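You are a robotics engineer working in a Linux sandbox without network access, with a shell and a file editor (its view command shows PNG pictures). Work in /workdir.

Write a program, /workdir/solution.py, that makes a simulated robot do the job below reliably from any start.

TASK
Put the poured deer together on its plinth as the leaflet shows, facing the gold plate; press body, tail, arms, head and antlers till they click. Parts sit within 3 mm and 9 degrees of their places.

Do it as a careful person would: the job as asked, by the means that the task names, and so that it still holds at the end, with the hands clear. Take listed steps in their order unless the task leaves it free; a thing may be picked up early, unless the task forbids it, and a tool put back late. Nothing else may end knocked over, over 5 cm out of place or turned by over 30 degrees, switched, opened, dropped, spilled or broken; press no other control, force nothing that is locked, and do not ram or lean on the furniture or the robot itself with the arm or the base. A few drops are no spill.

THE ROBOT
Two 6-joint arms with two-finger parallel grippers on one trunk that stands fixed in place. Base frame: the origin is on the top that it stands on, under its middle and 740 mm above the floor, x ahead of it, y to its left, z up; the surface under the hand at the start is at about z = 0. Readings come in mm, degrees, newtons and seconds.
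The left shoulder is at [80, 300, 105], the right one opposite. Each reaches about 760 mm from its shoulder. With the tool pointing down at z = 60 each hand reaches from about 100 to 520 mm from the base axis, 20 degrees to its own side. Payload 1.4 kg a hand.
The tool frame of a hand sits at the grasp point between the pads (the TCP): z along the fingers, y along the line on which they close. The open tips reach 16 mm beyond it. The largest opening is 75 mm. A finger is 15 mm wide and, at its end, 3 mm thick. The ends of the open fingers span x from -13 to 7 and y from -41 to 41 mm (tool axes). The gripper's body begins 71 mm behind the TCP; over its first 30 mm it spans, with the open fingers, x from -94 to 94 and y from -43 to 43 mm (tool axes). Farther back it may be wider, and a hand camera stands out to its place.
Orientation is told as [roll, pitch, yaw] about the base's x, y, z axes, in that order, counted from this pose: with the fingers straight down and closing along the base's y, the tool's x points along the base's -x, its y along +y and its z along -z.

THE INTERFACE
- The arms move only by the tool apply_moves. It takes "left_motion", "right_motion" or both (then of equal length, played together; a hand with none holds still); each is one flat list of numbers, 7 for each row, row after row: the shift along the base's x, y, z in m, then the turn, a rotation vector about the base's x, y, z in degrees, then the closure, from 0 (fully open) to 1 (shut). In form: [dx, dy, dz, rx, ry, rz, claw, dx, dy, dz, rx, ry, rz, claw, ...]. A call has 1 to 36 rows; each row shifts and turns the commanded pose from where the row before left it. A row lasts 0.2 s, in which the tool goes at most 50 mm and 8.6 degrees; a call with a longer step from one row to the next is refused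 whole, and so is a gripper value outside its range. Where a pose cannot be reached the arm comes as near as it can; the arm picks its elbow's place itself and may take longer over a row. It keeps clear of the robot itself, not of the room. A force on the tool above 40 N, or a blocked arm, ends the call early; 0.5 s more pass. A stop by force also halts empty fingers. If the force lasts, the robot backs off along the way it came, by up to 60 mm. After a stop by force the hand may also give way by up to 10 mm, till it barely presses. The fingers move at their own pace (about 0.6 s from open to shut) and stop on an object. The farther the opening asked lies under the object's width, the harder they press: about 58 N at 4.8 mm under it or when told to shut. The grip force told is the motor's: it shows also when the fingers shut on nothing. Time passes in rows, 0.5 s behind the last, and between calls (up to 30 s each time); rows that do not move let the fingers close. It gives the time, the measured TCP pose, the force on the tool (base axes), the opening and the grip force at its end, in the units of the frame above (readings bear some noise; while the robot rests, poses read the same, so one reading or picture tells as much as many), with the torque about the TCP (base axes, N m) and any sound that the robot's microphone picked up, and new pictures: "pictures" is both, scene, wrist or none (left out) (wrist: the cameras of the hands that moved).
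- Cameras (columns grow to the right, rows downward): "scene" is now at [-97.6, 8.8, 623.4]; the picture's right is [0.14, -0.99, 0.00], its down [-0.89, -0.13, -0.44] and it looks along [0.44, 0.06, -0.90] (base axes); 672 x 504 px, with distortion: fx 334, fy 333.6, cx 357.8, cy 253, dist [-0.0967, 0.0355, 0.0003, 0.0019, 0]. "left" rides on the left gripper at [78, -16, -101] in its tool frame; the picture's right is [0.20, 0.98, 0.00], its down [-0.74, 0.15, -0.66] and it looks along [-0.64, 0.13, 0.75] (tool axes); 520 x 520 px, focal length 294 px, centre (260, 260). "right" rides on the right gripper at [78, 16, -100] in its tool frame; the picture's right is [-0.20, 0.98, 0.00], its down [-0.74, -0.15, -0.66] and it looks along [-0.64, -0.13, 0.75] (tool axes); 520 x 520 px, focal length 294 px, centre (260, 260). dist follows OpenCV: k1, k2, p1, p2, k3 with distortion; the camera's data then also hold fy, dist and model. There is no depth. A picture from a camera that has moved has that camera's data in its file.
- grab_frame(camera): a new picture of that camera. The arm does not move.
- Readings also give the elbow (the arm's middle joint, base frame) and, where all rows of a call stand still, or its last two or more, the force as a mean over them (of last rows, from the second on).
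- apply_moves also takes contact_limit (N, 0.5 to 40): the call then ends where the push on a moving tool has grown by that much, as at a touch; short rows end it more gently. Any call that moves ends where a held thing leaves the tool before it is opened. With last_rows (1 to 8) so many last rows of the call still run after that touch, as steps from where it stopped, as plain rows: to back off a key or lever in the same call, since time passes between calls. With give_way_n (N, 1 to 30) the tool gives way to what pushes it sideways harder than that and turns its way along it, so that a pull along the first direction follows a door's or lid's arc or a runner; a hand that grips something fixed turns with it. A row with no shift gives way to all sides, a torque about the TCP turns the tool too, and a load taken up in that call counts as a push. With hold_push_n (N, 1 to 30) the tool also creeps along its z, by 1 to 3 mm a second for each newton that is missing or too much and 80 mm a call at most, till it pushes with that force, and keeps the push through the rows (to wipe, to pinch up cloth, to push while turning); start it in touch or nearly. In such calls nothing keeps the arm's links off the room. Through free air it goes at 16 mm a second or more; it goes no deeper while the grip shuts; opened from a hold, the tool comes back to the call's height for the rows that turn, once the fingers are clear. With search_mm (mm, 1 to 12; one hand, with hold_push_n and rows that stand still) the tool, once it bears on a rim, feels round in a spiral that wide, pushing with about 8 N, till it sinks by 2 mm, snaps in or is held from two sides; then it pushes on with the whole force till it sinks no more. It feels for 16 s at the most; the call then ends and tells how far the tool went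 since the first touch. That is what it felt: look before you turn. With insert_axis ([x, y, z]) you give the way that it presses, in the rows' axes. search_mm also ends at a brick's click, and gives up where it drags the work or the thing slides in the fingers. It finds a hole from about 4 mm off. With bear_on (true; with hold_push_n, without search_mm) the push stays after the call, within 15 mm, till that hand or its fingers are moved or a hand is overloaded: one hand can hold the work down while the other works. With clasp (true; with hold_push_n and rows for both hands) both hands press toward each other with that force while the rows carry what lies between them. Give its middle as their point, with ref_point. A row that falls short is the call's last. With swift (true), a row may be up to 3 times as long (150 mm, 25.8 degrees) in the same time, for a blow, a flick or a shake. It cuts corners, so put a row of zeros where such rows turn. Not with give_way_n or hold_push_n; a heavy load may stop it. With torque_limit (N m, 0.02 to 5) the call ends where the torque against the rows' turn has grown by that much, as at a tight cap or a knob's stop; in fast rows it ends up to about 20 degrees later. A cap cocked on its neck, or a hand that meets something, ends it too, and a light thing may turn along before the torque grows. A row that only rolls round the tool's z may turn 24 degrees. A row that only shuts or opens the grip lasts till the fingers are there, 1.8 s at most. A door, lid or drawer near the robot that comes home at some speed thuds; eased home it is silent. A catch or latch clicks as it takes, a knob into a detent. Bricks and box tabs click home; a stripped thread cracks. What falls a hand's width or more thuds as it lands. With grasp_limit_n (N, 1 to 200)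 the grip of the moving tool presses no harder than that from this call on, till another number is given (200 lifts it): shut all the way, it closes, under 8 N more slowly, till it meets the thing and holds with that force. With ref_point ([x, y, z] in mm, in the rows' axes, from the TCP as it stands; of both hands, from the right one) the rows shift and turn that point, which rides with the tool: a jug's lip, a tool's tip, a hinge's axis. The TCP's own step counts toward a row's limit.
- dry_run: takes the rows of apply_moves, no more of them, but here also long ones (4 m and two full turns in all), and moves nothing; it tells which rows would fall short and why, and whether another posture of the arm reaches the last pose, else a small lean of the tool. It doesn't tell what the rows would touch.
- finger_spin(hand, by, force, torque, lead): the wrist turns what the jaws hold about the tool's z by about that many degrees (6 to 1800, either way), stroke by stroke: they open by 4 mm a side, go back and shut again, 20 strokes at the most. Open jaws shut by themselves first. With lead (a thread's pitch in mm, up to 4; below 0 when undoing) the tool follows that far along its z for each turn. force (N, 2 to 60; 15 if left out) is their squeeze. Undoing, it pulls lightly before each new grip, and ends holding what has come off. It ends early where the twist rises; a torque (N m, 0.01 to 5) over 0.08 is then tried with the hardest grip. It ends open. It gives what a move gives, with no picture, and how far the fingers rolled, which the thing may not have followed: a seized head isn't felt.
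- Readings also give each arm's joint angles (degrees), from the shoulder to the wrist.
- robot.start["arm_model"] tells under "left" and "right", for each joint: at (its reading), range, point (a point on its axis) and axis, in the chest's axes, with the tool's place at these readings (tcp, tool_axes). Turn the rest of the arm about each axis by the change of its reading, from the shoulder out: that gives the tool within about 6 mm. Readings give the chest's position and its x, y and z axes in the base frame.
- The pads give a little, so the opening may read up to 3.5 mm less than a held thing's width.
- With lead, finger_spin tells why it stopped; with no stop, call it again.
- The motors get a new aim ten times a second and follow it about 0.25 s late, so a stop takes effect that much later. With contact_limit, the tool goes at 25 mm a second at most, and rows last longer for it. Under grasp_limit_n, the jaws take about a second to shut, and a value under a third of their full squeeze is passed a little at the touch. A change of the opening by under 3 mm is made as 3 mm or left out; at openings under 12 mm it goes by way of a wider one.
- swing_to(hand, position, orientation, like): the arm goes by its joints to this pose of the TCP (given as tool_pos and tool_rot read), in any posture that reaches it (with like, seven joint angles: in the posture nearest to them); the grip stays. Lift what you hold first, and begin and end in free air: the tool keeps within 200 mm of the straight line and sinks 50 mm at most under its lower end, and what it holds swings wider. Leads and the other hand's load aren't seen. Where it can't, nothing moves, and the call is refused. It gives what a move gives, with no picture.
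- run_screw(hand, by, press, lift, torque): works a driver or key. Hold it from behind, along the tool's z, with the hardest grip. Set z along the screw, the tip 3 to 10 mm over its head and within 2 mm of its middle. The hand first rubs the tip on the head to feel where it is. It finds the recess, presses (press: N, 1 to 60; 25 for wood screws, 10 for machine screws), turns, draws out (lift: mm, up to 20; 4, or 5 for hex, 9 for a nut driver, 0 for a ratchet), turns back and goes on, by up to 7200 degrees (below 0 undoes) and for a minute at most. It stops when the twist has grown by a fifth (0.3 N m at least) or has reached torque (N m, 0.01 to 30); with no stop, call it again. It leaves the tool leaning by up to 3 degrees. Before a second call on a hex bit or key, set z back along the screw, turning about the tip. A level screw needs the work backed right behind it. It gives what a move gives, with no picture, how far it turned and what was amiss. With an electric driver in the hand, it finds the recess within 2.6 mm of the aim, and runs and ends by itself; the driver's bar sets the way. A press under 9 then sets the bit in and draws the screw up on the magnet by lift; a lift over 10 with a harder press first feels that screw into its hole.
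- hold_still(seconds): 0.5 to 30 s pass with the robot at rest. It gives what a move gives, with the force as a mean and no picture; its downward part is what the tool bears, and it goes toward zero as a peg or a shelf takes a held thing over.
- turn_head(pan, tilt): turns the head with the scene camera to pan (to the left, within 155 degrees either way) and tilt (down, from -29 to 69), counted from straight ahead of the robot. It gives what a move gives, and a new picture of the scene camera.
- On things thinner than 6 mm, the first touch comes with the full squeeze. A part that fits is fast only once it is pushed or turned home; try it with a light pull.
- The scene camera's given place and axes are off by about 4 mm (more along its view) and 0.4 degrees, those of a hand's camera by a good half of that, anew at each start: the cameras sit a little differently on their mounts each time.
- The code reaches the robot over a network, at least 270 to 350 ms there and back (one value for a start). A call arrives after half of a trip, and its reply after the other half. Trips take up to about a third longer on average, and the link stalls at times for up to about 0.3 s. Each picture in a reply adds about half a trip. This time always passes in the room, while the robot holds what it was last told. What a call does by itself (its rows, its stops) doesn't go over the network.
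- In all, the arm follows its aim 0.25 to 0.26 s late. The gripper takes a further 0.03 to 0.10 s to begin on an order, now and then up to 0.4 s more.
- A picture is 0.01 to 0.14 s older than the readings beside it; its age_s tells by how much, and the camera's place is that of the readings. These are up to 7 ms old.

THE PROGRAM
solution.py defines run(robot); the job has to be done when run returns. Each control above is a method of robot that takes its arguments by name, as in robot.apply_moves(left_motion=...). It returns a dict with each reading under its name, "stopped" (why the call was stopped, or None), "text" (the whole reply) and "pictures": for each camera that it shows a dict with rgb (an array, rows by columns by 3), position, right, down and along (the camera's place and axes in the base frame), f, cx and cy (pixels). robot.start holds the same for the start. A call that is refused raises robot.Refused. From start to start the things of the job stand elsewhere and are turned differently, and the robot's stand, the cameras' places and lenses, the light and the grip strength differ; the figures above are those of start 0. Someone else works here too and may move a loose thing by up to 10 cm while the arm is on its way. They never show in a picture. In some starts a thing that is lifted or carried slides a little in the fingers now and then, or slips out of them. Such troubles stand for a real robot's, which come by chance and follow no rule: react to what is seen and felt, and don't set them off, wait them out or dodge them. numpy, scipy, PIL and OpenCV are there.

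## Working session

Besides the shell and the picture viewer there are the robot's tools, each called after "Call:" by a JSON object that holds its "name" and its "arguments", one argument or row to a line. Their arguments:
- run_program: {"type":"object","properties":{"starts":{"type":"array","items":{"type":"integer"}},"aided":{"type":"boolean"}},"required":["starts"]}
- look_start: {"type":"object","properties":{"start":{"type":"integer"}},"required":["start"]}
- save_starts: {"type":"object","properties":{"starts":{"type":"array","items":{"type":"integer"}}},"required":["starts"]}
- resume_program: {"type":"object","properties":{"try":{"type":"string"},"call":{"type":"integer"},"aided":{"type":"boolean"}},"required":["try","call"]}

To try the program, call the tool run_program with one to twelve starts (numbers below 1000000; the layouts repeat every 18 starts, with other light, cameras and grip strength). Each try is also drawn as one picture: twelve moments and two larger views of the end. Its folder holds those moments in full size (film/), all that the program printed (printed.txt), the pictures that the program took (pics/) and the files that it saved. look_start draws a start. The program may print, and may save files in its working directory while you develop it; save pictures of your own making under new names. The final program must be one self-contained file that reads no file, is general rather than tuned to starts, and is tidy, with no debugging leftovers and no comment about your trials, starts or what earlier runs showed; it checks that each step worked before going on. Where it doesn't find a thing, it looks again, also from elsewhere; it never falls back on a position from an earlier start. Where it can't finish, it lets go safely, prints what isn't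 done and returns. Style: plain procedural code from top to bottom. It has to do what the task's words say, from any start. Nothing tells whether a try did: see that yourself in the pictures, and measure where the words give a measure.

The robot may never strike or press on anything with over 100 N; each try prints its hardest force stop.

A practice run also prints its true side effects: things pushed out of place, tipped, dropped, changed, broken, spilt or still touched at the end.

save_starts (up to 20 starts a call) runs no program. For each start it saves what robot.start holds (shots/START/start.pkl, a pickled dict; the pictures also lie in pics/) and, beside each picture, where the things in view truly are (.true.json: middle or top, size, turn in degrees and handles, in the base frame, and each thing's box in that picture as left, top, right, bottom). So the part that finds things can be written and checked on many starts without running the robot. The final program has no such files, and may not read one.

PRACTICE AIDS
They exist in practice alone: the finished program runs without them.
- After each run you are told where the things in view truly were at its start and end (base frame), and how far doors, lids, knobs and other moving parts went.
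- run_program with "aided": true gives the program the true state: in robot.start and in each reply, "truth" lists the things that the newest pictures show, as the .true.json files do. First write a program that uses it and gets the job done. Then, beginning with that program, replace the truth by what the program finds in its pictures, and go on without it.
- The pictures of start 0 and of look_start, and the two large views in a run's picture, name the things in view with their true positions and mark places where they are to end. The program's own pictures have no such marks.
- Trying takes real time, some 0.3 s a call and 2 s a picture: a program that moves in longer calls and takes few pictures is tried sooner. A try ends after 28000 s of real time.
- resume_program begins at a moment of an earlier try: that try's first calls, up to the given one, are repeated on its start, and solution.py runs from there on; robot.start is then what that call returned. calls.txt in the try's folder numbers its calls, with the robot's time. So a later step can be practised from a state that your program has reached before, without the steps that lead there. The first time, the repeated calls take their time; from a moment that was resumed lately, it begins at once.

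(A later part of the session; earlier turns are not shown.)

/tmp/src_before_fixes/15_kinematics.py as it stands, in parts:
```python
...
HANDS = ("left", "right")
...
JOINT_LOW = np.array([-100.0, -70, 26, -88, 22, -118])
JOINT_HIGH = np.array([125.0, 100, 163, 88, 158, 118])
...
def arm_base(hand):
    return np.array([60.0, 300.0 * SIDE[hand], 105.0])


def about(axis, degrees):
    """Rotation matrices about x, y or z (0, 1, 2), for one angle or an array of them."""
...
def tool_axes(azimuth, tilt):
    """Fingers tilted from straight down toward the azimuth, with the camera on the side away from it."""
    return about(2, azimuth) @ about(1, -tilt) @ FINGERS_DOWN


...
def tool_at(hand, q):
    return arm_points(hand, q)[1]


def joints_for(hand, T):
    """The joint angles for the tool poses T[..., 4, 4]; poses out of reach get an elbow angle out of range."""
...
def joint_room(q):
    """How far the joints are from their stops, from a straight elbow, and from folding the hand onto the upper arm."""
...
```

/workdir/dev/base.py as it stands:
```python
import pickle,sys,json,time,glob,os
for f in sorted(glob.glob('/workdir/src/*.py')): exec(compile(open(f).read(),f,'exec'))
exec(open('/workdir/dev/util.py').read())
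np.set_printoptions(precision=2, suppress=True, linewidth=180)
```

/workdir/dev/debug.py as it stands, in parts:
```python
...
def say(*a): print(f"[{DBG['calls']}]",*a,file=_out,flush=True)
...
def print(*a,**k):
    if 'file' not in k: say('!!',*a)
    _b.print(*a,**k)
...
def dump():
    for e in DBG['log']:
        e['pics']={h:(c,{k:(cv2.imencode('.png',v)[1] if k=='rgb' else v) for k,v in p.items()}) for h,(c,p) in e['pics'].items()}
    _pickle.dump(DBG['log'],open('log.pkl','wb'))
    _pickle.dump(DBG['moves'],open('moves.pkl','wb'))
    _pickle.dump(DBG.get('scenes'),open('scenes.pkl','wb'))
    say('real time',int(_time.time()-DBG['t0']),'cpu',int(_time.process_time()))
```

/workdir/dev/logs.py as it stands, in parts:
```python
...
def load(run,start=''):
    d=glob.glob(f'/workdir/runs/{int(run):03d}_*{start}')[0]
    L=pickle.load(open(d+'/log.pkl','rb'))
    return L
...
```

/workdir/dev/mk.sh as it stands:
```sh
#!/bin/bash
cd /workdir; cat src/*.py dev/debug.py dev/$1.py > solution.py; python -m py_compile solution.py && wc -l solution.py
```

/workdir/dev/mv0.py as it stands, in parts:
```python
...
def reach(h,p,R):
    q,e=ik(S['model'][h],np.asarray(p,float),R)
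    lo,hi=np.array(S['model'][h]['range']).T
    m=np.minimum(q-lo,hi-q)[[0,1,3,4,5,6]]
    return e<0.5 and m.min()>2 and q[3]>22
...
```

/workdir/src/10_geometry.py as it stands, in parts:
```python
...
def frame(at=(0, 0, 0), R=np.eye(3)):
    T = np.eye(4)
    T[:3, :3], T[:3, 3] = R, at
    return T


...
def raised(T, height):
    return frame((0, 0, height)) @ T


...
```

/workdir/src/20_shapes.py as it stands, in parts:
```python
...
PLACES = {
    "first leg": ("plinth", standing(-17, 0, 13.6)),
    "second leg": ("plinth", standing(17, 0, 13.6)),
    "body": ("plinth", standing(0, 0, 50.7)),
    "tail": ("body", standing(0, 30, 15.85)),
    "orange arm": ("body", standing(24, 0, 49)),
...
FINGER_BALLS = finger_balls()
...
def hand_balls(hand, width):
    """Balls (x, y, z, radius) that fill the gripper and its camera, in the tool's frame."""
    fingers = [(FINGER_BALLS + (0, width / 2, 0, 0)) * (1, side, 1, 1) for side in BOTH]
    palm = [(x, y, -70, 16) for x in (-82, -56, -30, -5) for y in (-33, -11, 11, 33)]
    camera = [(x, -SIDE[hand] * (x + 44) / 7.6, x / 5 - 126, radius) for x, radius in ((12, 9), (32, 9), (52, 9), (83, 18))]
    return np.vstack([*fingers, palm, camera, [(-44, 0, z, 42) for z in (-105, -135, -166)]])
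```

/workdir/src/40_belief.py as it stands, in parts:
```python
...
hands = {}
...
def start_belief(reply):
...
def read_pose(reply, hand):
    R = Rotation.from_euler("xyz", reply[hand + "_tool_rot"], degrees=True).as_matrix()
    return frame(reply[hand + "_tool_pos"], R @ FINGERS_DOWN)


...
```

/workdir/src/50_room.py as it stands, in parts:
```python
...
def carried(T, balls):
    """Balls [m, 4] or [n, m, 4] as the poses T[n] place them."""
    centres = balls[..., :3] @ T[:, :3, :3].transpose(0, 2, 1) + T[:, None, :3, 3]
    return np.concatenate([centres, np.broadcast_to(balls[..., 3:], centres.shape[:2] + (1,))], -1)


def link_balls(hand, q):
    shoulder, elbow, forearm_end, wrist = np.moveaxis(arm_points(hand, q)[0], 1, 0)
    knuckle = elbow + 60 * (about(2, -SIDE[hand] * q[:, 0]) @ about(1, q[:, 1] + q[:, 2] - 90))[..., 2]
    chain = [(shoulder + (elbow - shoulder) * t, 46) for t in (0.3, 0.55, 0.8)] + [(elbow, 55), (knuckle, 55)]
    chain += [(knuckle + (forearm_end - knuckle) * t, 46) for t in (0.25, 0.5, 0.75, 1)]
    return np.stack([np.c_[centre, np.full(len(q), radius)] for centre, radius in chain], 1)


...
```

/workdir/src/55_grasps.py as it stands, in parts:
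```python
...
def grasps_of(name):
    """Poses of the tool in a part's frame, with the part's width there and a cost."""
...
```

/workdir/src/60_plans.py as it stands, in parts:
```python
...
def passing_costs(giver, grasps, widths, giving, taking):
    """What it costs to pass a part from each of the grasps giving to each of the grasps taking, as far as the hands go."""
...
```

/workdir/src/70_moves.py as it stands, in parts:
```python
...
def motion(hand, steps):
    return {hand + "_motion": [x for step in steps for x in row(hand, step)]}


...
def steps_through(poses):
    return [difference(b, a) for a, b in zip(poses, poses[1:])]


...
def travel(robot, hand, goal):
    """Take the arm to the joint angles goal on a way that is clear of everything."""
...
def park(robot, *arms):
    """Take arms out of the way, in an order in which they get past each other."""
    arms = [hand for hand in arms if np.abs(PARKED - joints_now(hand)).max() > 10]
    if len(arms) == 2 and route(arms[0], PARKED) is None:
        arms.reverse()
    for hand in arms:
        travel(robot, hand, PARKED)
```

View /workdir/view/a.png

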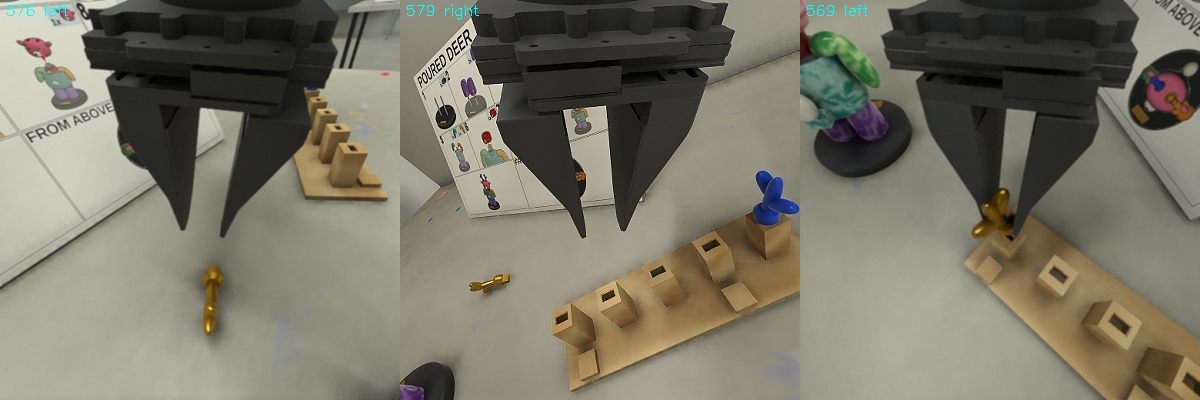

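```bash
cd /workdir && export OMP_NUM_THREADS=1 OPENBLAS_NUM_THREADS=1 && cat > /tmp/t1.py <<'EOF'
exec(open('/workdir/dev/base.py').read())
print(len(hand_balls('left',0)),len(FINGER_BALLS))
for n in PLACES:
    t=time.time(); G,W,D=grasps_of(n); print(n,len(G),round(time.time()-t,1))
G,W,D=grasps_of('gold antler'); every=np.arange(len(G))
t=time.time(); C=np.vstack([passing_costs('right',G,W,every[i:i+100],every) for i in range(0,len(G),100)]); print(time.time()-t,np.isfinite(C).mean(),(C<0.5).mean())
np.save('/tmp/antler_pass.npy',C)
pad=(G@(-1,0,9,1))[:,:3]
import collections
print(collections.Counter(np.round(D,0).tolist()))
EOF
python /tmp/t1.py; for s in 0 1 4 5 7; do echo == $s; grep "plan\|!!\|real time" runs/026_start$s/out.txt | cut -c1-150 | awk '{k=$2" "$3" "$4" "$5" "$6" "$7; if(k!=p)print; p=k}' | grep -v "leg\|body right to plinth\|body left to plinth"; done
```

```text
139 58
first leg 984 0.5
second leg 984 0.5
body 511 1.7
tail 1344 0.4
orange arm 1322 0.7
green arm 1322 0.8
collar 2002 1.2
head 494 0.5
gold antler 1139 0.4
blue antler 1139 0.4
52.47635793685913 0.07776101674142329 0.04990129659506013
Counter({1.0: 783, 2.0: 286, 0.0: 59, 3.0: 11})
== 0
[178] plan tail right to body 0.1 pad [ 0.  4. 14.] tilt 1 0 0s
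[192] plan tail right to body 0.0 pad [-0.  4. 13.] tilt 1 0 0s
[212] plan orange arm left to right 8.8 pad [ 21.   3. -18.] tilt 7  9s
[237] plan orange arm right to body 1.7 pad [7. 0. 8.] tilt 52 20 0s
[261] plan green arm right to left 10.2 pad [ 21.  -3. -18.] tilt 13  8s
[298] plan green arm left to body 2.9 pad [7. 0. 7.] tilt 62 29 0s
[324] plan collar right to body 2.4 pad [ 0. -4. 10.] tilt 7 7 1s
[342] plan collar right to body 0.4 pad [-0. -5. 10.] tilt 7 8 0s
[354] plan head left to None 5.8 pad [ 1. -5. 15.] tilt 0 0 1s
[380] plan head right to body 0.7 pad [ 0. -5. 15.] tilt 9 10 0s
[396] plan head right to body 0.2 pad [ 2. -4. 15.] tilt 9 10 0s
[428] plan gold antler right to head 1.0 pad [ 3. -0. 14.] tilt 19 20 0s
[460] plan blue antler left to head 5.2 pad [ 1. -0. 14.] tilt 49 49 0s
[491] plan blue antler left to PRESS 0.6 pad [ 4. -0. 20.] tilt 28  0s
[516] !! The deer is put together.
[516] real time 1032 cpu 194
== 1
[166] plan tail right to rack 9.8 pad [-0.  4. 14.] tilt 2 0 2s
[181] plan tail right to rack 9.6 pad [ 0.  4. 13.] tilt 2 1 2s
[203] plan tail left to body 1.6 pad [ 0.  5. 14.] tilt 29 30 0s
[223] plan tail left to body 1.4 pad [ 0.  5. 15.] tilt 28 30 0s
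[249] plan orange arm right to left 11.7 pad [ 21.   3. -18.] tilt 6  7s
[277] plan orange arm left to body 3.6 pad [ 5. -0.  8.] tilt 51 9 0s
[290] plan orange arm left to PRESS 12.1 pad [6. 0. 8.] tilt 9  0s
[306] plan green arm right to left 9.1 pad [ 21.  -3. -17.] tilt 13  8s
[336] plan green arm left to body 1.0 pad [7. 0. 8.] tilt 52 30 0s
[366] plan collar left to body 1.8 pad [-0.  0. 10.] tilt 7 7 1s
[383] plan collar left to body 2.8 pad [-1.  1.  9.] tilt 7 8 0s
[402] plan head left to body 2.2 pad [-0. -5. 15.] tilt 9 9 0s
[412] plan head left to body 0.1 pad [-1. -4. 15.] tilt 9 10 0s
[444] plan gold antler right to left 15.0 pad [ 8. -0. 33.] tilt 49  6s
[474] plan gold antler left to head 5.4 pad [-2. -0.  8.] tilt 77 74 0s
[499] plan gold antler left to PRESS 0.9 pad [ 2.  0. 20.] tilt 19  0s
[519] plan blue antler right to rack 9.5 pad [ 4. -0. 20.] tilt 9 10 4s
[547] plan blue antler left to head 0.9 pad [ 3. -0. 14.] tilt 19 19 0s
[580] !! The deer is put together.
[580] real time 1214 cpu 234
== 4
[152] plan tail right to body 0.7 pad [ 0.  4. 14.] tilt 3 0 0s
[170] plan tail right to body 0.2 pad [ 0.  4. 13.] tilt 2 1 0s
[185] plan orange arm right to left 9.3 pad [ 22.   3. -18.] tilt 12  7s
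[220] plan orange arm left to body 1.8 pad [ 6. -0.  9.] tilt 57 9 0s
[246] plan green arm left to right 12.4 pad [ 22.  -3. -17.] tilt 5  13s
[277] plan green arm right to body 3.6 pad [ 6. -0.  9.] tilt 44 20 0s
[309] plan green arm left to PRESS 4.2 pad [6. 0. 8.] tilt 2  0s
[327] plan collar left to body 2.3 pad [ 0. -0. 10.] tilt 7 7 1s
[342] plan collar left to body 0.3 pad [ 1. -1. 11.] tilt 7 8 0s
[361] plan head right to body 1.8 pad [ 1. -3. 22.] tilt 15 15 0s
[369] !! head: the right arm stopped on its way: out of reach
[378] plan head right to None 6.4 pad [-1. -3. 22.] tilt 15 15 1s
[387] !! head: the right arm stopped on its way: out of reach
[396] plan head right to body 7.7 pad [ 1. -3. 22.] tilt 15 15 1s
[405] !! head: the right arm stopped on its way: out of reach
[414] plan head right to None 8.2 pad [-1. -3. 22.] tilt 15 15 1s
[424] !! head: the right arm stopped on its way: out of reach
[434] plan head right to None 9.4 pad [-1. -3. 22.] tilt 15 15 1s
[441] !! head: the right arm stopped on its way: out of reach
[450] plan head right to None 11.6 pad [-1. -3. 22.] tilt 15 15 3s
[457] !! head: the right arm stopped on its way: out of reach
[467] plan head left to None 11.4 pad [-1. -3. 22.] tilt 23 23 1s
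[478] plan head left to None 5.5 pad [-0. -2. 22.] tilt 23 24 1s
[494] plan head left to body 0.3 pad [ 0. -4. 20.] tilt 11 11 0s
[508] plan head left to body 0.1 pad [ 0. -4. 20.] tilt 12 11 0s
[541] plan gold antler right to head 1.1 pad [ 4. -0. 20.] tilt 29 29 0s
[575] plan blue antler right to rack 12.5 pad [-1.  0. 10.] tilt 15 15 7s
[603] plan blue antler right to head 1.4 pad [ 2.  0. 20.] tilt 30 30 0s
[640] !! The deer is put together.
[640] real time 1305 cpu 250
== 5
[166] plan tail right to body 3.0 pad [ 1.  4. 14.] tilt 19 19 0s
[182] plan tail right to body 1.0 pad [ 1.  3. 13.] tilt 19 19 0s
[199] !! tail: the tail is not where it should be
[202] plan orange arm left to right 9.1 pad [ 21.   3. -18.] tilt 6  9s
[230] plan orange arm right to body 1.8 pad [7. 0. 8.] tilt 53 20 0s
[249] plan green arm right to left 9.7 pad [ 23.  -3. -21.] tilt 5  8s
[275] plan green arm left to body 1.3 pad [ 7. -0.  8.] tilt 48 30 0s
[301] plan collar left to body 12.9 pad [-2. -4. 10.] tilt 22 22 9s
[309] !! collar: the left arm stopped on its way: out of reach
[318] plan collar left to None 11.9 pad [ 0. -4.  9.] tilt 37 37 10s
[326] plan collar left to None 8.8 pad [ 0. -4.  9.] tilt 38 37 1s
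[349] plan collar left to body 1.3 pad [-0. -0. 10.] tilt 7 7 0s
[360] plan collar left to body 0.4 pad [-0. -0. 11.] tilt 7 8 0s
[376] plan head left to body 0.3 pad [-1. -4. 20.] tilt 15 15 0s
[395] plan head left to body 0.1 pad [ 0. -4. 20.] tilt 15 15 0s
[430] plan gold antler right to head 1.1 pad [ 4. -0. 20.] tilt 29 30 0s
[467] plan blue antler right to head 8.5 pad [-1.  2. 10.] tilt 44 45 4s
[482] plan blue antler right to rack 19.4 pad [-1.  3. 10.] tilt 45 47 5s
[494] plan blue antler right to head 8.6 pad [-1.  2. 10.] tilt 44 45 5s
[530] plan blue antler right to PRESS 2.3 pad [ 4.  0. 14.] tilt 31  0s
[531] !! blue antler: no clear way for the right arm
[541] plan blue antler right to PRESS 6.2 pad [-2. -0. 10.] tilt 31  0s
[565] !! The deer is put together.
[565] real time 1199 cpu 251
== 7
[149] plan tail left to body 3.9 pad [-1.  4. 14.] tilt 22 22 0s
[161] plan tail left to body 0.7 pad [-1.  3. 13.] tilt 22 23 0s
[180] plan orange arm right to left 10.7 pad [ 21.   3. -18.] tilt 6  7s
[208] plan orange arm left to body 4.8 pad [ 4. -0.  7.] tilt 50 39 0s
[227] !! orange arm: the orange arm does not go in
[234] plan orange arm left to body 11.5 pad [ 4. -1.  9.] tilt 46 48 8s
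[269] !! orange arm: the orange arm is not where it should be
[285] plan orange arm left to right 23.4 pad [ 23.   3. -17.] tilt 10  10s
[315] plan orange arm right to body 4.0 pad [8. 0. 7.] tilt 39 50 0s
[328] plan orange arm left to PRESS 3.3 pad [6. 0. 8.] tilt 0  0s
[351] plan green arm right to left 9.9 pad [ 22.  -3. -18.] tilt 10  5s
[379] plan green arm left to body 2.2 pad [ 7. -0.  8.] tilt 53 10 0s
[404] plan collar right to None 8.8 pad [ 0.  0. 10.] tilt 0 0 3s
[415] plan collar right to None 8.5 pad [-0.  0.  9.] tilt 0 0 1s
[416] !! collar: the collar has slipped out of the right hand
[428] plan collar left to body 1.6 pad [ 0.  0. 10.] tilt 2 0 0s
[440] plan collar left to body 3.6 pad [-1.  1.  8.] tilt 2 0 0s
[457] plan head left to body 2.3 pad [-0. -5. 15.] tilt 9 10 0s
[476] plan head left to body 0.3 pad [-0. -4. 14.] tilt 10 10 0s
[504] plan gold antler right to head 7.5 pad [ 1. -0. 15.] tilt 59 59 3s
[541] plan blue antler right to rack 10.5 pad [ 3. -0. 20.] tilt 0 0 3s
[567] plan blue antler left to head 2.5 pad [ 2. -0. 14.] tilt 29 29 0s
[602] !! The deer is put together.
[602] real time 1314 cpu 239
```

```bash
cd /workdir && grep "out of reach, appr" runs/026_start*/out.txt | sed 's/.*start\([0-9]*\).out.txt/\1/; s/out of reach, approached as far as the arm can//' | cut -c1-190; echo; awk -F'[][]' '$2>=208 && $2<=285' runs/026_start7/out.txt | cut -c1-175
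```

```text
10:[545]   ~ right hand : row 7 (row 7: joint 4 at its end (1 is at the shoulder); short by 8.0 mm and 0.0 degrees)
4:[369]   ~ right hand : row 2 (row 2: the arm would meet the robot's body; short by 6.0 mm and 0.0 degrees)
4:[387]   ~ right hand : row 3 (row 3: the arm would meet the robot's body; short by 5.0 mm and 0.0 degrees)
4:[405]   ~ right hand : row 3 (row 3: the arm would meet the robot's body; short by 6.0 mm and 0.0 degrees)
4:[424]   ~ right hand : row 2 (row 2: the arm would meet the robot's body; short by 4.0 mm and 0.0 degrees)
4:[441]   ~ right hand : row 3 (row 3: the arm would meet the robot's body; short by 6.0 mm and 0.0 degrees)
4:[457]   ~ right hand : row 2 (row 2: the arm would meet the robot's body; short by 6.0 mm and 0.0 degrees)
5:[309]   ~ left hand : row 1 (row 1: the arm would meet the robot's body; short by 4.0 mm and 0.0 degrees)
7:[222]   ~ left hand : row 3 (row 3: the arm would meet the robot's body; short by 4.0 mm and 1.0 degrees)
7:[223]   ~ left hand : row 1 (row 1: the arm would meet the robot's body; short by 4.0 mm and 1.0 degrees)
7:[224]   ~ left hand : row 1 (row 1: the arm would meet the robot's body; short by 4.0 mm and 1.0 degrees)
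7:[252]   ~ left hand : row 1 (row 1: the arm would meet the robot's body; short by 11.0 mm and 3.0 degrees)

[208] look lr right:78 grar:90 orar:92 goan:90 blan:97 rack:87 plin:100 sele:100 body:94
[208] plan orange arm left to body 4.8 pad [ 4. -0.  7.] tilt 50 39 0s
[211] look l body:90 orar:97 grar:93 tail:75
[213] look l body:85 tail:88 orar:100 grar:91 plin:100
[218] look lr body:87 right:82 goan:91 tail:83 grar:95 orar:91 plin:99 rack:86 sele:95 file:89
[218] above [ 0.1 -0.3 11.9 -0.5  0.9 -0. ]
[219]   ~ stopped in row 12 (left hand): touch
[219] down [-0.5 -0.5  3.2 -0.4 -0.1  0. ] F [0.3, -0.4, 0.9]
[221]   lean 12 F [1.1, -0.7, 7.8] w 17.7 drift [-1.   0.4 -2.2] moved [-2.1  1.1 -3.8  0.8  1.   0. ]
[222]   ~ left hand out of reach, approached as far as the arm can: row 3 (row 3: the arm would meet the robot's body; short by 4.0 mm and 1.0 degrees)
[222]   lean 17 F [1.0, -0.5, 12.1] w 17.7 drift [-0.7  0.6  0.2] moved [-2.2  1.6 -4.3  0.7  1.3  0.2]
[223]   ~ left hand out of reach, approached as far as the arm can: row 1 (row 1: the arm would meet the robot's body; short by 4.0 mm and 1.0 degrees)
[223]   lean 22 F [-0.1, -0.3, 12.5] w 17.7 drift [-0.2  0.2  0.7] moved [-2.2  1.6 -4.3  0.7  1.3  0.2]
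[224]   ~ left hand out of reach, approached as far as the arm can: row 1 (row 1: the arm would meet the robot's body; short by 4.0 mm and 1.0 degrees)
[224]   lean 27 F [1.1, -0.3, 13.2] w 17.7 drift [ 0.4 -0.1  0.7] moved [-2.2  1.6 -4.3  0.7  1.3  0.2]
[225]   lean 28 F [0.9, -0.8, 11.9] w 17.7 drift [ 0.5  0.2 -0.1] moved [-2.1  2.  -4.5  0.7  1.5  0.2]
[226]   lean 2 F [0.4, 0.5, 0.3] w 17.8 drift [ 37.6 -15.8  15.4] moved [ 35.  -14.4  13.5  -4.4  -8.7  -0.9]
[227] look l orar:51
[227] !! orange arm: the orange arm does not go in
[233] look r body:95 right:98 plin:99 sele:84 file:82
[234] look l orar:82
[234] plan orange arm left to body 11.5 pad [ 4. -1.  9.] tilt 46 48 8s
[237] look l body:91 orar:92 grar:94 tail:83
[239] look l body:76 grar:94 tail:79 orar:97
[243] look lr body:80 right:76 goan:98 grar:98 tail:72 orar:95 rack:96 plin:99 sele:95 file:86
[250] look lr body:81 right:77 goan:89 grar:96 tail:79 orar:97 rack:96 plin:100 sele:90 file:81
[250] above [-0.   0.1 11.5 -0.1  0.6  0.5]
[251]   ~ stopped in row 10 (left hand): touch
[251] down [ 0.5  0.9  5.8 -0.1 -0.4  0.2] F [-0.7, 0.5, -0.7]
[252]   ~ left hand out of reach, approached as far as the arm can: row 1 (row 1: the arm would meet the robot's body; short by 11.0 mm and 3.0 degrees)
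[252]   lean 6 F [-1.1, -0.6, 2.3] w 17.7 drift [ 1.  -0.4  1.6] moved [ 0.4  0.   0.4  0.2  0.4 -0.3]
[253]   lean 6 F [-0.5, 1.0, -0.3] w 17.7 drift [ 1.  -0.5  1.4] moved [ 0.4 -0.1  0.2  0.3  0.5 -0.4]
[254]   lean 6 F [-0.1, -1.8, 0.0] w 17.7 drift [ 1.  -0.5  1.5] moved [ 0.4 -0.1  0.2  0.3  0.5 -0.4]
[255]   lean 6 F [-0.5, 0.6, 0.8] w 17.7 drift [ 1.  -1.   1.9] moved [ 0.7 -0.2  1.1 -0.6  0.3 -3.5]
[256]   lean 6 F [-1.3, 2.1, 1.8] w 17.7 drift [ 1.4 -1.2  3.2] moved [ 1.6  0.1  2.9 -1.2 -0.1 -7.5]
[257]   lean 6 F [-0.4, -0.5, -0.9] w 17.7 drift [ 3.8 -0.8  4.1] moved [  4.5   1.    4.2  -1.6  -0.6 -11. ]
[258]   lean 6 F [0.3, 0.4, 0.2] w 17.7 drift [ 3.4 -1.1  4.7] moved [ 3.6  0.2  4.4 -1.1 -0.2 -7.7]
[259]   lean 6 F [0.1, 0.5, 0.4] w 17.7 drift [ 1.5 -1.3  3.3] moved [ 1.2 -0.5  2.4 -0.5  0.2 -3. ]
[260]   lean 6 F [-0.9, -0.7, 0.6] w 17.7 drift [ 1.6 -0.8  2.9] moved [ 1.6  0.3  2.3 -0.7  0.  -5.7]
[261]   lean 0 F [0.2, -0.2, 2.1] w 17.7 drift [22.7 -6.3 27.1] moved [21.6 -5.3 26.9 -2.2 -7.  -6.7]
[261] above [ 0.   0.  32.7  0.   0.   0. ]
[265] down [ 3.  -2.3  3.5 -0.6 -1.2 -0.4] F [0.7, 0.0, -0.4]
[266] look lr body:81 tail:51 goan:93 orar:97 rack:94 right:87 plin:99 head:85 grar:91 sele:95 file:86
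[269] look lr body:85 tail:70 goan:92 rack:97 left:96 right:88 plin:99 head:82 grar:100 sele:95 file:90
[269] !! orange arm: the orange arm is not where it should be
[277] look l left:96 plin:70 body:96 grar:95 file:76 sele:74
[279] look l body:95 left:94 sele:79 file:71 plin:98
[281] look l left:94 body:90 grar:94 tail:87
[281] seek orange arm
[283] look l left:95 body:98 orar:96 plin:98 grar:92 tail:83
[285] look l left:95 plin:100 body:90 orar:93 sele:93 file:93 tail:70
[285] plan orange arm left to right 23.4 pad [ 23.   3. -17.] tilt 10  10s
```

```bash
cd /workdir && for s in 0 1 4 5 7 10; do echo == $s; python - $s <<'EOF'
import re,sys
L=open(f'/workdir/runs/026_start{sys.argv[1]}/out.txt').read().split('\n')
cur='';name=''
for l in L:
    m=re.match(r'\[(\d+)\] plan (.*?) (left|right) to (\S+).*tilt \S+ (\S*) ',l)
    if m:
        if cur and ('P' in cur or 'W' in cur): print(name,cur)
        name=f'{m[1]} {m[2]} {m[3][0]}>{m[4]} t{m[5]}'; cur=''
    m=re.search(r'down \[\s*(\S+)\s+(\S+)\s+(\S+)',l)
    if m: cur+=f' d{m[3]}'
    m=re.search(r'lean (\d+) F \[(.*?)\] w (\S+) drift \[\s*(\S+)\s+(\S+)\s+(\S+?)\s*\]',l)
    if m:
        F=[float(x) for x in m[2].split(',')]
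        if m[1]=='6': cur+='W'
        elif int(m[1])>6: cur+=f' P{m[1]}:{F[2]:.0f}({(float(m[4])**2+float(m[5])**2)**.5:.0f},{float(m[6]):.0f})'
    if 'snap' in l: cur+=' SNAP'
    if 'stopped' in l and 'touch' not in l: cur+=' STOP'
    m=re.search(r'\] left .* on \S+ (\[.*)',l)
    if m: cur+=' L'+re.sub(r'\s+',' ',m[1])
if cur: print(name,cur)
EOF
done
```

```text
== 0
78 first leg r>plinth t47  d34.7WWWW d20.6 d20.W d0.4 L[ -0.3 -0.5 0.1 -0.2 -0.6 -179.7]
159 body l>plinth t0  d1.1 P12:12(0,0) SNAP P17:16(0,-1) L[-0.1 -0.3 0. 0.5 0. 0.2]
192 tail r>body t0  d2.3 P12:13(1,-0) SNAP P17:18(3,-1) L[ 0.2 0.5 0.3 -1.2 -0.2 -0.6]
237 orange arm r>body t20  d2.6 P12:13(1,-1) P17:18(2,-0) P22:22(3,-4) SNAP P27:28(3,-1) L[-0. 0.2 1. -0.3 -1.4 -0.8]
298 green arm l>body t29  d6.8W d2.6 P12:12(1,-1) SNAP P17:14(2,-3) L[-0.8 -0.2 0.8 -0.3 1.3 -0.5]
396 head r>body t10  d7.8WWWWWWWWW d6.5 P12:12(1,-0) P17:18(2,-1) SNAP P22:20(2,-4) L[ 0.4 -0.4 0.5 0.5 -0.1 0.7]
441 gold antler r>head t19  d2.3 P12:12(2,-0) P17:16(2,-1) SNAP P22:20(2,-4) L[-0.5 -0.2 0.1 -0.1 0.5 0.4]
491 blue antler l>PRESS t  P12:9(3,-1) P17:16(3,-1) SNAP P22:19(4,-4) L[-1.4 -0. 0.3 -0.3 0.5 -0.9]
== 1
141 body l>plinth t29  d1.4 P12:13(2,0) P17:20(2,0) P22:22(2,-2) SNAP P27:25(3,-3) L[-0.8 -0.5 0.4 0.2 -0.1 0.3]
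223 tail l>body t30  d7.7W d2.1 P12:14(1,0) P17:18(1,0) P22:21(1,-1) P27:24(1,-3) SNAP P31:31(1,-1) L[-0. 0.7 0.7 1.2 -0.6 0.2]
290 orange arm l>PRESS t  P12:11(1,0) SNAP P17:15(1,-0) L[ 0.3 0.3 9.2 8.5 50. 0.1]
336 green arm l>body t30  d1.8 P12:12(2,0) P17:17(3,0) P22:19(2,-4) SNAP P27:27(3,-1) L[-0.3 -0.6 0.6 -2. 3.9 -2.8]
412 head l>body t10  d8.5WWWWWWWWW d7.4 P12:12(1,-1) P17:16(0,-1) P22:21(0,-1) SNAP P27:26(2,-5) L[-0.5 0.1 1. 0.5 -0.4 1.1]
474 gold antler l>head t74  d5.8W d1.7 L[ 0.2 0.1 1.7 -0. 0.3 0.4]
499 gold antler l>PRESS t  P12:12(1,0) P17:17(1,0) P22:20(0,-0) SNAP P27:24(1,-5) L[ 9.1 0.8 0.8 1.4 -32.2 6.4]
531 blue antler r>rack t9  d9.4W d0.5
559 blue antler l>head t20  d1.8 P12:12(2,-0) P17:17(3,-0) SNAP P22:21(5,-2) L[-0.2 0.2 -0.4 0.3 0.2 -0.7]
== 4
136 body l>plinth t15  d1.3 P12:11(0,-1) SNAP P17:17(1,-1) L[ 0.5 0.1 -0.2 -0.2 -0. -0. ]
170 tail r>body t1  d2.2 P12:12(2,-1) SNAP P17:16(2,-1) L[-0. 0.4 0.4 0.1 -0.1 0. ]
220 orange arm l>body t9  d6.3W d3.2 P12:12(0,-1) SNAP P17:16(1,-1) L[ 0.6 0.2 0.7 -1.2 3.1 0.7]
309 green arm l>PRESS t  P12:11(1,-1) P17:17(0,-0) SNAP P22:19(1,-1) L[-0.5 -0.3 2. -0. 0.6 -0.4]
361 head r>body t15  STOP
378 head r>None t15  STOP
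396 head r>body t15  STOP
414 head r>None t15  STOP
434 head r>None t15  STOP
450 head r>None t15  STOP
508 head l>body t11  d8.4WWWWWWWWW d6.9 P12:14(0,-2) P17:18(1,-1) P22:20(1,-3) SNAP P27:23(3,-7) L[ 0.5 -0.1 1. 0.2 -0.4 0.7]
557 gold antler r>head t29  d2.6 P12:11(1,-1) SNAP P17:17(2,-1) L[-0.1 0. 0.1 -0.3 -0.4 0.4]
615 blue antler r>head t29  d3.5 P12:11(1,-1) P17:17(1,-0) P22:23(1,-2) SNAP P27:27(1,-5) L[-1.5 0.1 -0.2 -0.6 0.1 -0.2]
== 5
137 body l>plinth t0  d1.1 P12:14(1,0) P17:18(1,1) P22:23(0,0) P27:26(1,-3) SNAP P31:32(1,-1) L[-0.2 0.1 -0.4 0. -0.3 0.6]
182 tail r>body t19  d1.4 SNAP P12:12(2,-0)
230 orange arm r>body t20  d2.5 P12:12(1,-2) SNAP P17:17(2,-2) L[-1.7 0.3 -0.5 0.2 -2.7 -1.2]
275 green arm l>body t30  d7.4W d1.8 P12:11(1,-0) SNAP P17:17(1,-1) L[-0.7 -0.1 1. -0.8 0.6 -0.7]
301 collar l>body t22  STOP
395 head l>body t15  d8.WWWWWWWWW d6.2 P12:12(2,-1) P17:17(2,-3) P22:21(3,-4) SNAP P27:25(4,-4) L[-0.2 -0.3 0.1 -0.2 -0.2 0.9]
445 gold antler r>head t28  d2. P12:14(2,-0) P17:17(2,-1) SNAP P22:20(4,-3) L[ 1.3 0.1 0. -0.3 0.8 0.2]
541 blue antler r>PRESS t  P12:11(1,-0) P17:16(2,0) SNAP P22:22(3,-2) L[-1.8 0.3 -0.3 0.4 -1.9 -1.4]
== 7
130 body l>plinth t0  d1.5 P12:12(0,-0) P17:17(1,-0) SNAP P22:20(0,-1) L[-0.3 -0.3 -0.3 0.2 0.4 -0.5]
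161 tail l>body t23  d1.8 P12:14(0,-0) SNAP P17:15(1,-1) L[ 0.1 0.3 -0.1 -0.5 0.5 0.1]
208 orange arm l>body t39  d3.2 P12:8(1,-2) P17:12(1,0) P22:12(0,1) P27:13(0,1) P28:12(1,-0)
234 orange arm l>body t48  d5.8WWWWWWWWW d3.5
328 orange arm l>PRESS t  P12:12(1,-1) SNAP P17:16(0,-1) L[ 0.9 0.3 -0.2 0.1 3.3 0.3]
379 green arm l>body t10  d2.2 P12:12(0,-1) P17:16(1,-2) SNAP P22:22(1,-0) L[-0.3 0.1 1.2 -0.1 1.6 -0.4]
415 collar r>None t0  STOP
476 head l>body t10  d8.WWWWWWWWW d6.9 P12:10(1,-1) P17:15(1,-1) P22:20(1,-2) SNAP P27:22(1,-5) L[-0.5 0. 0.1 0.3 0.5 1.4]
517 gold antler r>head t59  d1.2 P12:13(1,-0) P17:18(2,-0) P22:23(3,-2) SNAP STOP P27:2(2,10) L[-0. -0.1 0.2 -0.2 -1.5 0.5]
583 blue antler l>head t28  d2.2 P12:10(2,-2) SNAP P17:17(3,-2) L[-0.9 0. 0.3 0. -1.1 0.1]
== 10
53 first leg l>plinth t0  STOP STOP
170 body r>plinth t29  d1.6 P12:12(1,-1) P17:17(1,-1) P22:20(3,-3) SNAP P27:25(3,-4) L[-0.2 -0. 0.1 -0.3 0.1 -0.5]
234 tail r>body t24  d6.1WWWW d2.4 L[0.2 1.3 1.9 1.8 0.4 0.7]
251 tail l>PRESS t  P12:10(1,-1) SNAP P17:15(2,-1) L[-0.1 1.4 -0.2 1.7 -0.5 0.5]
312 orange arm l>body t19  d2.7 P12:12(2,-1) P17:18(2,-0) SNAP P22:22(2,-4) L[ 0.3 -0.1 1.4 -1. -2.3 1.6]
358 green arm l>body t40  d7.WWWW d3.4 L[-0.3 0. 2.7 1.1 0.2 1. ]
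379 green arm l>PRESS t  P12:12(1,-1) P17:16(0,-0) SNAP P22:22(0,-0) L[-0.5 -0.3 1.2 1. -2.1 0.1]
439 head l>body t10  STOP STOP
492 head l>body t15  d7.8WWWWWWWWW d6.4 P12:11(1,-1) P17:16(1,-1) SNAP P22:18(2,-4) L[ 1.3 -0.8 1.4 0.2 -1. 0.5]
536 gold antler r>rack t14  d1. STOP
557 gold antler l>right t  d-0.4
```

```bash
cd /workdir && export OMP_NUM_THREADS=1 OPENBLAS_NUM_THREADS=1 && awk -F'[][]' '$2>=527 && $2<=541' runs/026_start7/out.txt | cut -c1-250; cat > /tmp/t2.py <<'EOF'
exec(open('/workdir/dev/logs.py').read())
import re
np.set_printoptions(precision=0)
for d in sorted(glob.glob('/workdir/runs/02[2-9]_start*/moves.pkl')):
    M=pickle.load(open(d,'rb'))
    for c,k,kw,r in M:
        m=re.search(r'(left|right) hand out of reach.*would meet the (.*?);',r['text'])
        if m:
            h=m[1]; q=np.array(r[h+'_joint angles']); T=read_pose(r,h); q=joints_for(h,T)
            shut=hand_balls(h,r[h+'_grip_width'])
            B=np.concatenate([carried(T[None],shut),link_balls(h,q[None])],1)[0]
            x,y,z,rad=B.T
            pole=np.hypot(x,y)-rad; i=pole.argmin()
            out=f'pole {pole[i]:.0f} ball {i} {B[i]}'
            for f in HANDS:
                off=np.hypot(np.hypot(x-60,y-arm_base(f)[1]),np.maximum(z-105,0))-rad
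                if f==h: off[rad>45]=999
                i=off.argmin()
                if off[i]<130: out+=f' | foot {f} {off[i]:.0f} ball {i} {B[i]}'
            print(d[14:25],c,h,m[2],q,'room',joint_room(q).round(),out)
EOF
python /tmp/t2.py; grep -l dry_run runs/*/*.py dev/*.py 2>/dev/null; ls runs/003* runs/004* runs/005* | head -40
```

```text
[527] look lr left:87 head:88 grar:89 goan:67 plin:71 body:80 coll:97 tail:91 orar:100
[529] look lr left:87 head:84 grar:91 goan:64 plin:71 body:84 coll:97 tail:93 orar:100
[529] above [ 0.6 -0.4 12.4  0.3  0.3 -0. ]
[531] down [-0.4 -0.   1.2  0.4  0.1  0. ] F [-1.0, -0.6, 0.1]
[533]   lean 12 F [1.9, 0.3, 13.3] w 12.8 drift [-1.1 -0.7 -0.2] moved [-0.6 -1.5 -4.5 -1.4  0.4 -0.4]
[534]   lean 17 F [1.0, -0.4, 18.0] w 12.8 drift [-1.9 -1.1 -0.4] moved [-1.2 -2.3 -6.8 -1.9  0.6 -0.5]
[535]   lean 22 F [0.5, -1.4, 22.9] w 12.8 drift [-1.4 -2.3 -1.8] moved [ -0.4  -3.7 -10.3  -2.5   1.   -0.5]
[536]   ~ heard: snap | stopped in row 5 (right hand): the arm was blocked; the commanded pose is now the measured one
[536]   lean 27 F [0.1, -0.4, 1.5] w 12.8 drift [-0.7  1.6 10.2] moved [ 0.6 -0.7 -2.6 -0.1  1.2 -0. ]
[537] look r head:85 goan:66 orar:100 body:72 coll:92 tail:89
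[540] look r right:93 head:89 orar:97 body:95 goan:93 coll:100 tail:85
[540] left gold antler on head [-0.  -0.1  0.2 -0.2 -1.5  0.5]
[541] plan blue antler right to rack 10.5 pad [ 3. -0. 20.] tilt 0 0 3s
022_start5/ 453 right other arm [ 77.  43.  73.  16.  72. -14.] room 47.0 pole 82 ball 144 [125. -27. 327.  46.] | foot left 65 ball 103 [129. 284. 115.   7.]
022_start5/ 475 right other arm [ 77.  42.  73.  16.  72. -14.] room 47.0 pole 82 ball 144 [124. -28. 327.  46.] | foot left 65 ball 103 [130. 282. 115.   7.]
022_start5/ 498 right other arm [ 77.  43.  73.  16.  72. -14.] room 47.0 pole 82 ball 144 [125. -28. 328.  46.] | foot left 65 ball 103 [130. 283. 117.   7.]
022_start5/ 516 right other arm [ 75.  50.  60.  26.  62. -27.] room 34.0 pole 85 ball 143 [124. -65. 330.  55.] | foot left 64 ball 109 [128. 292. 130.   9.]
022_start5/ 535 right other arm [ 75.  50.  61.  25.  61. -28.] room 35.0 pole 86 ball 143 [125. -66. 332.  55.] | foot left 64 ball 109 [129. 289. 128.   9.]
026_start4/ 369 right robot's body [80. 34. 75. 53. 93. 69.] room 35.0 pole 66 ball 145 [112.  -1. 340.  46.] | foot left 96 ball 104 [101. 204. 120.   9.]
026_start4/ 387 right robot's body [73. 47. 58. 67. 74. 62.] room 21.0 pole 96 ball 143 [126. -83. 344.  55.] | foot left 97 ball 58 [107. 214.  55.   1.]
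026_start4/ 405 right robot's body [80. 34. 75. 53. 93. 69.] room 35.0 pole 65 ball 145 [111.  -2. 342.  46.] | foot left 95 ball 98 [101. 207. 112.   7.]
026_start4/ 424 right robot's body [  82.   35.   74.   60.   75. -109.] room 9.0 pole 55 ball 145 [100.   5. 338.  46.] | foot left 94 ball 44 [ 88. 203. 109.   7.]
026_start4/ 441 right robot's body [73. 47. 58. 66. 74. 61.] room 22.0 pole 95 ball 143 [127. -80. 341.  55.] | foot left 96 ball 58 [107. 215.  49.   1.]
026_start4/ 457 right robot's body [  82.   35.   74.   60.   75. -109.] room 9.0 pole 55 ball 145 [101.   3. 339.  46.] | foot left 96 ball 44 [ 88. 201. 110.   7.]
026_start5/ 309 left robot's body [ 19.   2. 136.  65.  99. -21.] room 2.0 pole 249 ball 142 [ 86. 291. 369.  55.] | foot left 83 ball 135 [144. 313. 160.  18.]
026_start7/ 222 left robot's body [ 11. -38. 137.  50.  64. -38.] room 13.0 pole 260 ball 145 [ 49. 302. 352.  46.] | foot left 88 ball 135 [158. 315. 144.  18.]
026_start7/ 223 left robot's body [ 11. -38. 137.  50.  64. -38.] room 13.0 pole 260 ball 145 [ 49. 302. 352.  46.] | foot left 88 ball 135 [158. 315. 144.  18.]
026_start7/ 224 left robot's body [ 11. -38. 137.  50.  64. -38.] room 13.0 pole 260 ball 145 [ 49. 302. 352.  46.] | foot left 88 ball 135 [158. 315. 144.  18.]
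026_start7/ 252 left robot's body [  5. -51. 146.  41.  57. -34.] room 3.0 pole 258 ball 139 [ 19. 303. 155.  46.] | foot left 71 ball 135 [148. 310. 118.  18.]
runs/005_start2/solution.py
runs/007_start2/solution.py
runs/008_start2/solution.py
runs/011_start0/solution.py
runs/020_start18/solution.py
dev/e10.py
dev/e3.py
dev/e5.py
dev/e5b.py
dev/e8.py
runs/003_start1:
calls.txt
film
film.png
pics
printed.txt
solution.py

runs/004_start12:
calls.txt
film
film.png
log.pkl
pics
printed.txt
solution.py

runs/005_start2:
calls.txt
film
film.png
log.pkl
pics
printed.txt
solution.py
```

```bash
cd /workdir && cat dev/e8.py dev/e10.py; head -c 1500 runs/020_start18/printed.txt; ls runs/011_start0 runs/020_start18
```

```text
def run(robot):
    import pickle
    start_belief(robot.start); rng=np.random.default_rng(1); LOG=[]
    park(robot,'right'); h='left'
    mid=np.array([20.,-5,100,40,90,0]); travel(robot,h,mid); q0=joints_for(h,hands[h]['read'])
    while len(LOG)<500:
        kind=len(LOG)%5
        p=[rng.uniform((60,150,20),(230,450,200)),rng.uniform((60,150,20),(230,450,200)),rng.uniform((60,150,20),(230,450,200)),rng.uniform((20,-100,20),(200,150,250)),rng.uniform((60,-300,20),(250,-100,250))][kind]
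        T=frame(p,tool_axes(rng.uniform(-180,180),rng.uniform(0,90))@about(2,rng.uniform(-180,180)))
        q=joints_for(h,T)
        if joint_room(q)<3: continue
        Q=np.r_[np.linspace(q0,q0+0.6*(q-q0),7),np.linspace(q0+0.6*(q-q0),q,31)[1:]]
        P=tool_at(h,Q)
        try: r=robot.dry_run(left_motion=[float(x) for X,Y in zip(P,P[1:]) for d in [difference(Y,X)] for x in (*d[:3]/1000,*d[3:],0.5)])
        except robot.Refused as e: print(e); continue
        LOG.append((Q[1:],r['text']))
    pickle.dump(LOG,open('log.pkl','wb'))
    for q,t in LOG[:6]: print(t[:300])
def run(robot):
    start_belief(robot.start); hand='left'
    rng=np.random.default_rng(int(robot.start['left_tool_pos'][2]*10)); out=[]; t0=_time.time()
    q0=joints_for(hand,hands[hand]['read'])
    while len(out)<400 and _time.time()-t0<420:
        q=rng.uniform((-10,-60,115,-60,30,-112),(70,40,174,86,150,112))
        T=tool_at(hand,q)
        if not 0<T[2,3]<230 or T[2,2]>-0.3 or np.hypot(*(T[:2,3]-(60,300)))<90 or (T[:2,3]-(60,300))@(np.cos(np.radians(q[0])),-np.sin(np.radians(q[0])))<0: continue
        mid=q.copy(); mid[2]-=30; mid[1]+=8
        Q=np.vstack([np.linspace(q0,mid,7)[1:],np.linspace(mid,q,13)[1:],q+np.linspace(0,1,7)[1:,None]*(q-mid)/2])
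        Q=Q[Q[:,2]<174]
        P=[hands[hand]['read'],*tool_at(hand,Q)]
        try: r=robot.dry_run(**motion(hand,[difference(b,a) for a,b in zip(P,P[1:])]))
        except robot.Refused as e: say('refused',str(e)[:100]); continue
        out.append((Q,r['text']))
        if len(out)<4: say(q,r['text'][:900])
    _pickle.dump(out,open('probe.pkl','wb')); say(len(out))
runs/011_start0:
calls.txt
film
film.png
log.pkl
pics
printed.txt
solution.py

runs/020_start18:
calls.txt
film
film.png
out.txt
pics
printed.txt
probe.pkl
solution.py
```

```bash
cd /workdir && export OMP_NUM_THREADS=1 OPENBLAS_NUM_THREADS=1 && cat > dev/e12.py <<'EOF'
def run(robot):
    start_belief(robot.start); seed=int(abs(robot.start['left_tool_pos'][2]*10+robot.start['right_tool_pos'][2]*100)); rng=np.random.default_rng(seed); out=[]; t0=_time.time()
    park(robot,*HANDS); h='right'
    travel(robot,h,np.array([45.,10,75,40,90,0])); q0=joints_for(h,hands[h]['read'])
    while len(out)<700 and _time.time()-t0<400:
        kind=len(out)%4
        p=[rng.uniform((40,120,5),(200,420,120)),rng.uniform((30,-130,5),(170,130,200)),rng.uniform((40,-420,5),(230,-150,200)),rng.uniform((40,-420,5),(230,-150,200))][kind]
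        T=frame(p,tool_axes(rng.uniform(-180,180),rng.uniform(0,65))@about(2,rng.uniform(-180,180)))
        q=joints_for(h,T); far=joints_for(h,raised(frame((70,0,0))@T,60))
        if np.minimum(q-JOINT_LOW,JOINT_HIGH-q).min()<2 or joint_room(far)<5: continue
        Q=np.r_[np.linspace(q0,far,8)[1:],np.linspace(far,q,30)[1:]]
        P=[hands[h]['read'],*tool_at(h,Q)]
        try: r=robot.dry_run(**motion(h,steps_through(P)))
        except robot.Refused as e: say('refused',str(e)[:100]); continue
        out.append((Q,r['text']))
        if len(out)<4: say(q,r['text'][:900])
    _pickle.dump(out,open('probe.pkl','wb')); say(len(out))
EOF
dev/mk.sh e12; python - <<'EOF'
import pickle
L=pickle.load(open('/workdir/runs/020_start18/probe.pkl','rb'))
for q,t in L[:3]: print(t[:700],'\n--')
EOF
```

```text
2363 solution.py
every row is in reach 
--
left hand would fall short: row 10, 11, 12, 13, 14, 15, 16, 17, 18, 19, 20, 21, 22, 23, 24 (row 10: the arm would meet the robot's body; short by 7.0 mm and 1.0 degrees; no clear posture reaches the last pose from here) 
--
left hand would fall short: row 6, 7, 8, 9, 10 (row 6: the arm would meet the other arm; short by 67.0 mm and 12.0 degrees; another posture of the arm reaches the last pose) 
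--
```

Call:
{"name": "run_program", "arguments": {
  "starts": [1,2,3],
  "aided": true
}}

```text
start 1: the program ran to its end; ended at 256 s after 703 calls; force stops 0; side effects: none; picture: runs/027_start1/film.png
truly, at the start (base frame, mm): figure plinth middle [414.0, 221.0, 32.0], turned 7.0 degrees; deer leg middle [156.0, -31.0, 18.0], turned -61.0 degrees; deer leg middle [309.0, 7.0, 18.0], turned 111.0 degrees; bell collar middle [272.0, -104.0, 6.0], turned -22.0 degrees; deer body middle [475.0, 28.0, 37.0], turned -121.0 degrees; deer head middle [172.0, 211.0, 23.0], turned -2.0 degrees; deer tail middle [415.0, -143.0, 51.0], turned -87.0 degrees; deer arm middle [251.0, -257.0, 10.0], turned 139.0 degrees; antler middle [402.0, -102.0, 61.0], turned -177.0 degrees; deer arm middle [312.0, -178.0, 10.0], turned -42.0 degrees; antler middle [408.0, -227.0, 61.0], turned 3.0 degrees; figure parts rack middle [411.0, -143.0, 22.0], turned -87.0 degrees; deer leaflet middle [654.0, 61.0, 133.0], turned -95.0 degrees
truly, at the end (base frame, mm): figure plinth middle [414.0, 221.0, 32.0], turned 7.0 degrees; deer leg middle [156.0, -31.0, 18.0], turned -61.0 degrees; deer leg middle [309.0, 7.0, 18.0], turned 111.0 degrees; bell collar middle [272.0, -104.0, 6.0], turned -22.0 degrees; deer body middle [475.0, 28.0, 37.0], turned -121.0 degrees; deer head middle [172.0, 211.0, 23.0], turned -2.0 degrees; deer tail middle [415.0, -143.0, 51.0], turned -87.0 degrees; deer arm middle [251.0, -257.0, 10.0], turned 139.0 degrees; antler middle [402.0, -102.0, 61.0], turned -177.0 degrees; deer arm middle [312.0, -178.0, 10.0], turned -42.0 degrees; antler middle [408.0, -227.0, 61.0], turned 3.0 degrees; figure parts rack middle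 [411.0, -143.0, 22.0], turned -87.0 degrees; deer leaflet middle [654.0, 61.0, 133.0], turned -95.0 degrees

start 2: the program ran to its end; ended at 248 s after 703 calls; force stops 0; side effects: none; picture: runs/027_start2/film.png
truly, at the start (base frame, mm): figure plinth middle [202.0, 221.0, 32.0], turned -161.0 degrees; deer leg middle [286.0, -54.0, 18.0], turned -26.0 degrees; deer leg middle [273.0, 14.0, 18.0], turned -159.0 degrees; bell collar middle [409.0, -58.0, 6.0], turned -35.0 degrees; deer body middle [523.0, 247.0, 37.0], turned 31.0 degrees; deer head middle [199.0, 87.0, 23.0], turned -84.0 degrees; deer tail middle [389.0, -264.0, 51.0], turned -99.0 degrees; deer arm middle [216.0, -110.0, 10.0], turned -93.0 degrees; antler middle [384.0, -221.0, 61.0], turned 171.0 degrees; deer arm middle [221.0, -222.0, 10.0], turned 144.0 degrees; antler middle [365.0, -346.0, 61.0], turned -9.0 degrees; figure parts rack middle [385.0, -264.0, 22.0], turned -99.0 degrees; deer leaflet middle [624.0, -83.0, 133.0], turned -99.0 degrees
truly, at the end (base frame, mm): figure plinth middle [202.0, 221.0, 32.0], turned -161.0 degrees; deer leg middle [286.0, -54.0, 18.0], turned -26.0 degrees; deer leg middle [273.0, 14.0, 18.0], turned -159.0 degrees; bell collar middle [409.0, -58.0, 6.0], turned -35.0 degrees; deer body middle [523.0, 247.0, 37.0], turned 31.0 degrees; deer head middle [199.0, 87.0, 23.0], turned -84.0 degrees; deer tail middle [389.0, -264.0, 51.0], turned -99.0 degrees; deer arm middle [216.0, -110.0, 10.0], turned -93.0 degrees; antler middle [384.0, -221.0, 61.0], turned 171.0 degrees; deer arm middle [221.0, -222.0, 10.0], turned 144.0 degrees; antler middle [365.0, -346.0, 61.0], turned -9.0 degrees; deer leaflet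 middle [624.0, -83.0, 133.0], turned -99.0 degrees; figure parts rack middle [385.0, -264.0, 22.0], turned -99.0 degrees

start 3: the program ran to its end; ended at 244 s after 703 calls; force stops 0; side effects: none; picture: runs/027_start3/film.png
truly, at the start (base frame, mm): figure plinth middle [180.0, 83.0, 32.0], turned 2.0 degrees; deer leg middle [489.0, -57.0, 18.0], turned -172.0 degrees; deer leg middle [396.0, -70.0, 18.0], turned -150.0 degrees; bell collar middle [383.0, -1.0, 6.0], turned -35.0 degrees; deer body middle [510.0, 242.0, 37.0], turned 109.0 degrees; deer head middle [311.0, 356.0, 23.0], turned 159.0 degrees; deer tail middle [292.0, -172.0, 51.0], turned -96.0 degrees; deer arm middle [465.0, -321.0, 10.0], turned 153.0 degrees; antler middle [286.0, -129.0, 61.0], turned 174.0 degrees; deer arm middle [245.0, -178.0, 10.0], turned -50.0 degrees; antler middle [272.0, -254.0, 61.0], turned -6.0 degrees; figure parts rack middle [289.0, -171.0, 22.0], turned -96.0 degrees; deer leaflet middle [666.0, -35.0, 133.0], turned -91.0 degrees
truly, at the end (base frame, mm): figure plinth middle [180.0, 83.0, 32.0], turned 2.0 degrees; deer leg middle [489.0, -57.0, 18.0], turned -172.0 degrees; deer leg middle [396.0, -70.0, 18.0], turned -150.0 degrees; bell collar middle [383.0, -1.0, 6.0], turned -35.0 degrees; deer body middle [510.0, 242.0, 37.0], turned 109.0 degrees; deer head middle [311.0, 356.0, 23.0], turned 159.0 degrees; deer tail middle [292.0, -172.0, 51.0], turned -96.0 degrees; deer arm middle [465.0, -321.0, 10.0], turned 153.0 degrees; antler middle [286.0, -129.0, 61.0], turned 174.0 degrees; deer arm middle [245.0, -178.0, 10.0], turned -50.0 degrees; antler middle [272.0, -254.0, 61.0], turned -6.0 degrees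; deer leaflet middle [666.0, -35.0, 133.0], turned -91.0 degrees; figure parts rack middle [289.0, -171.0, 22.0], turned -96.0 degrees
```

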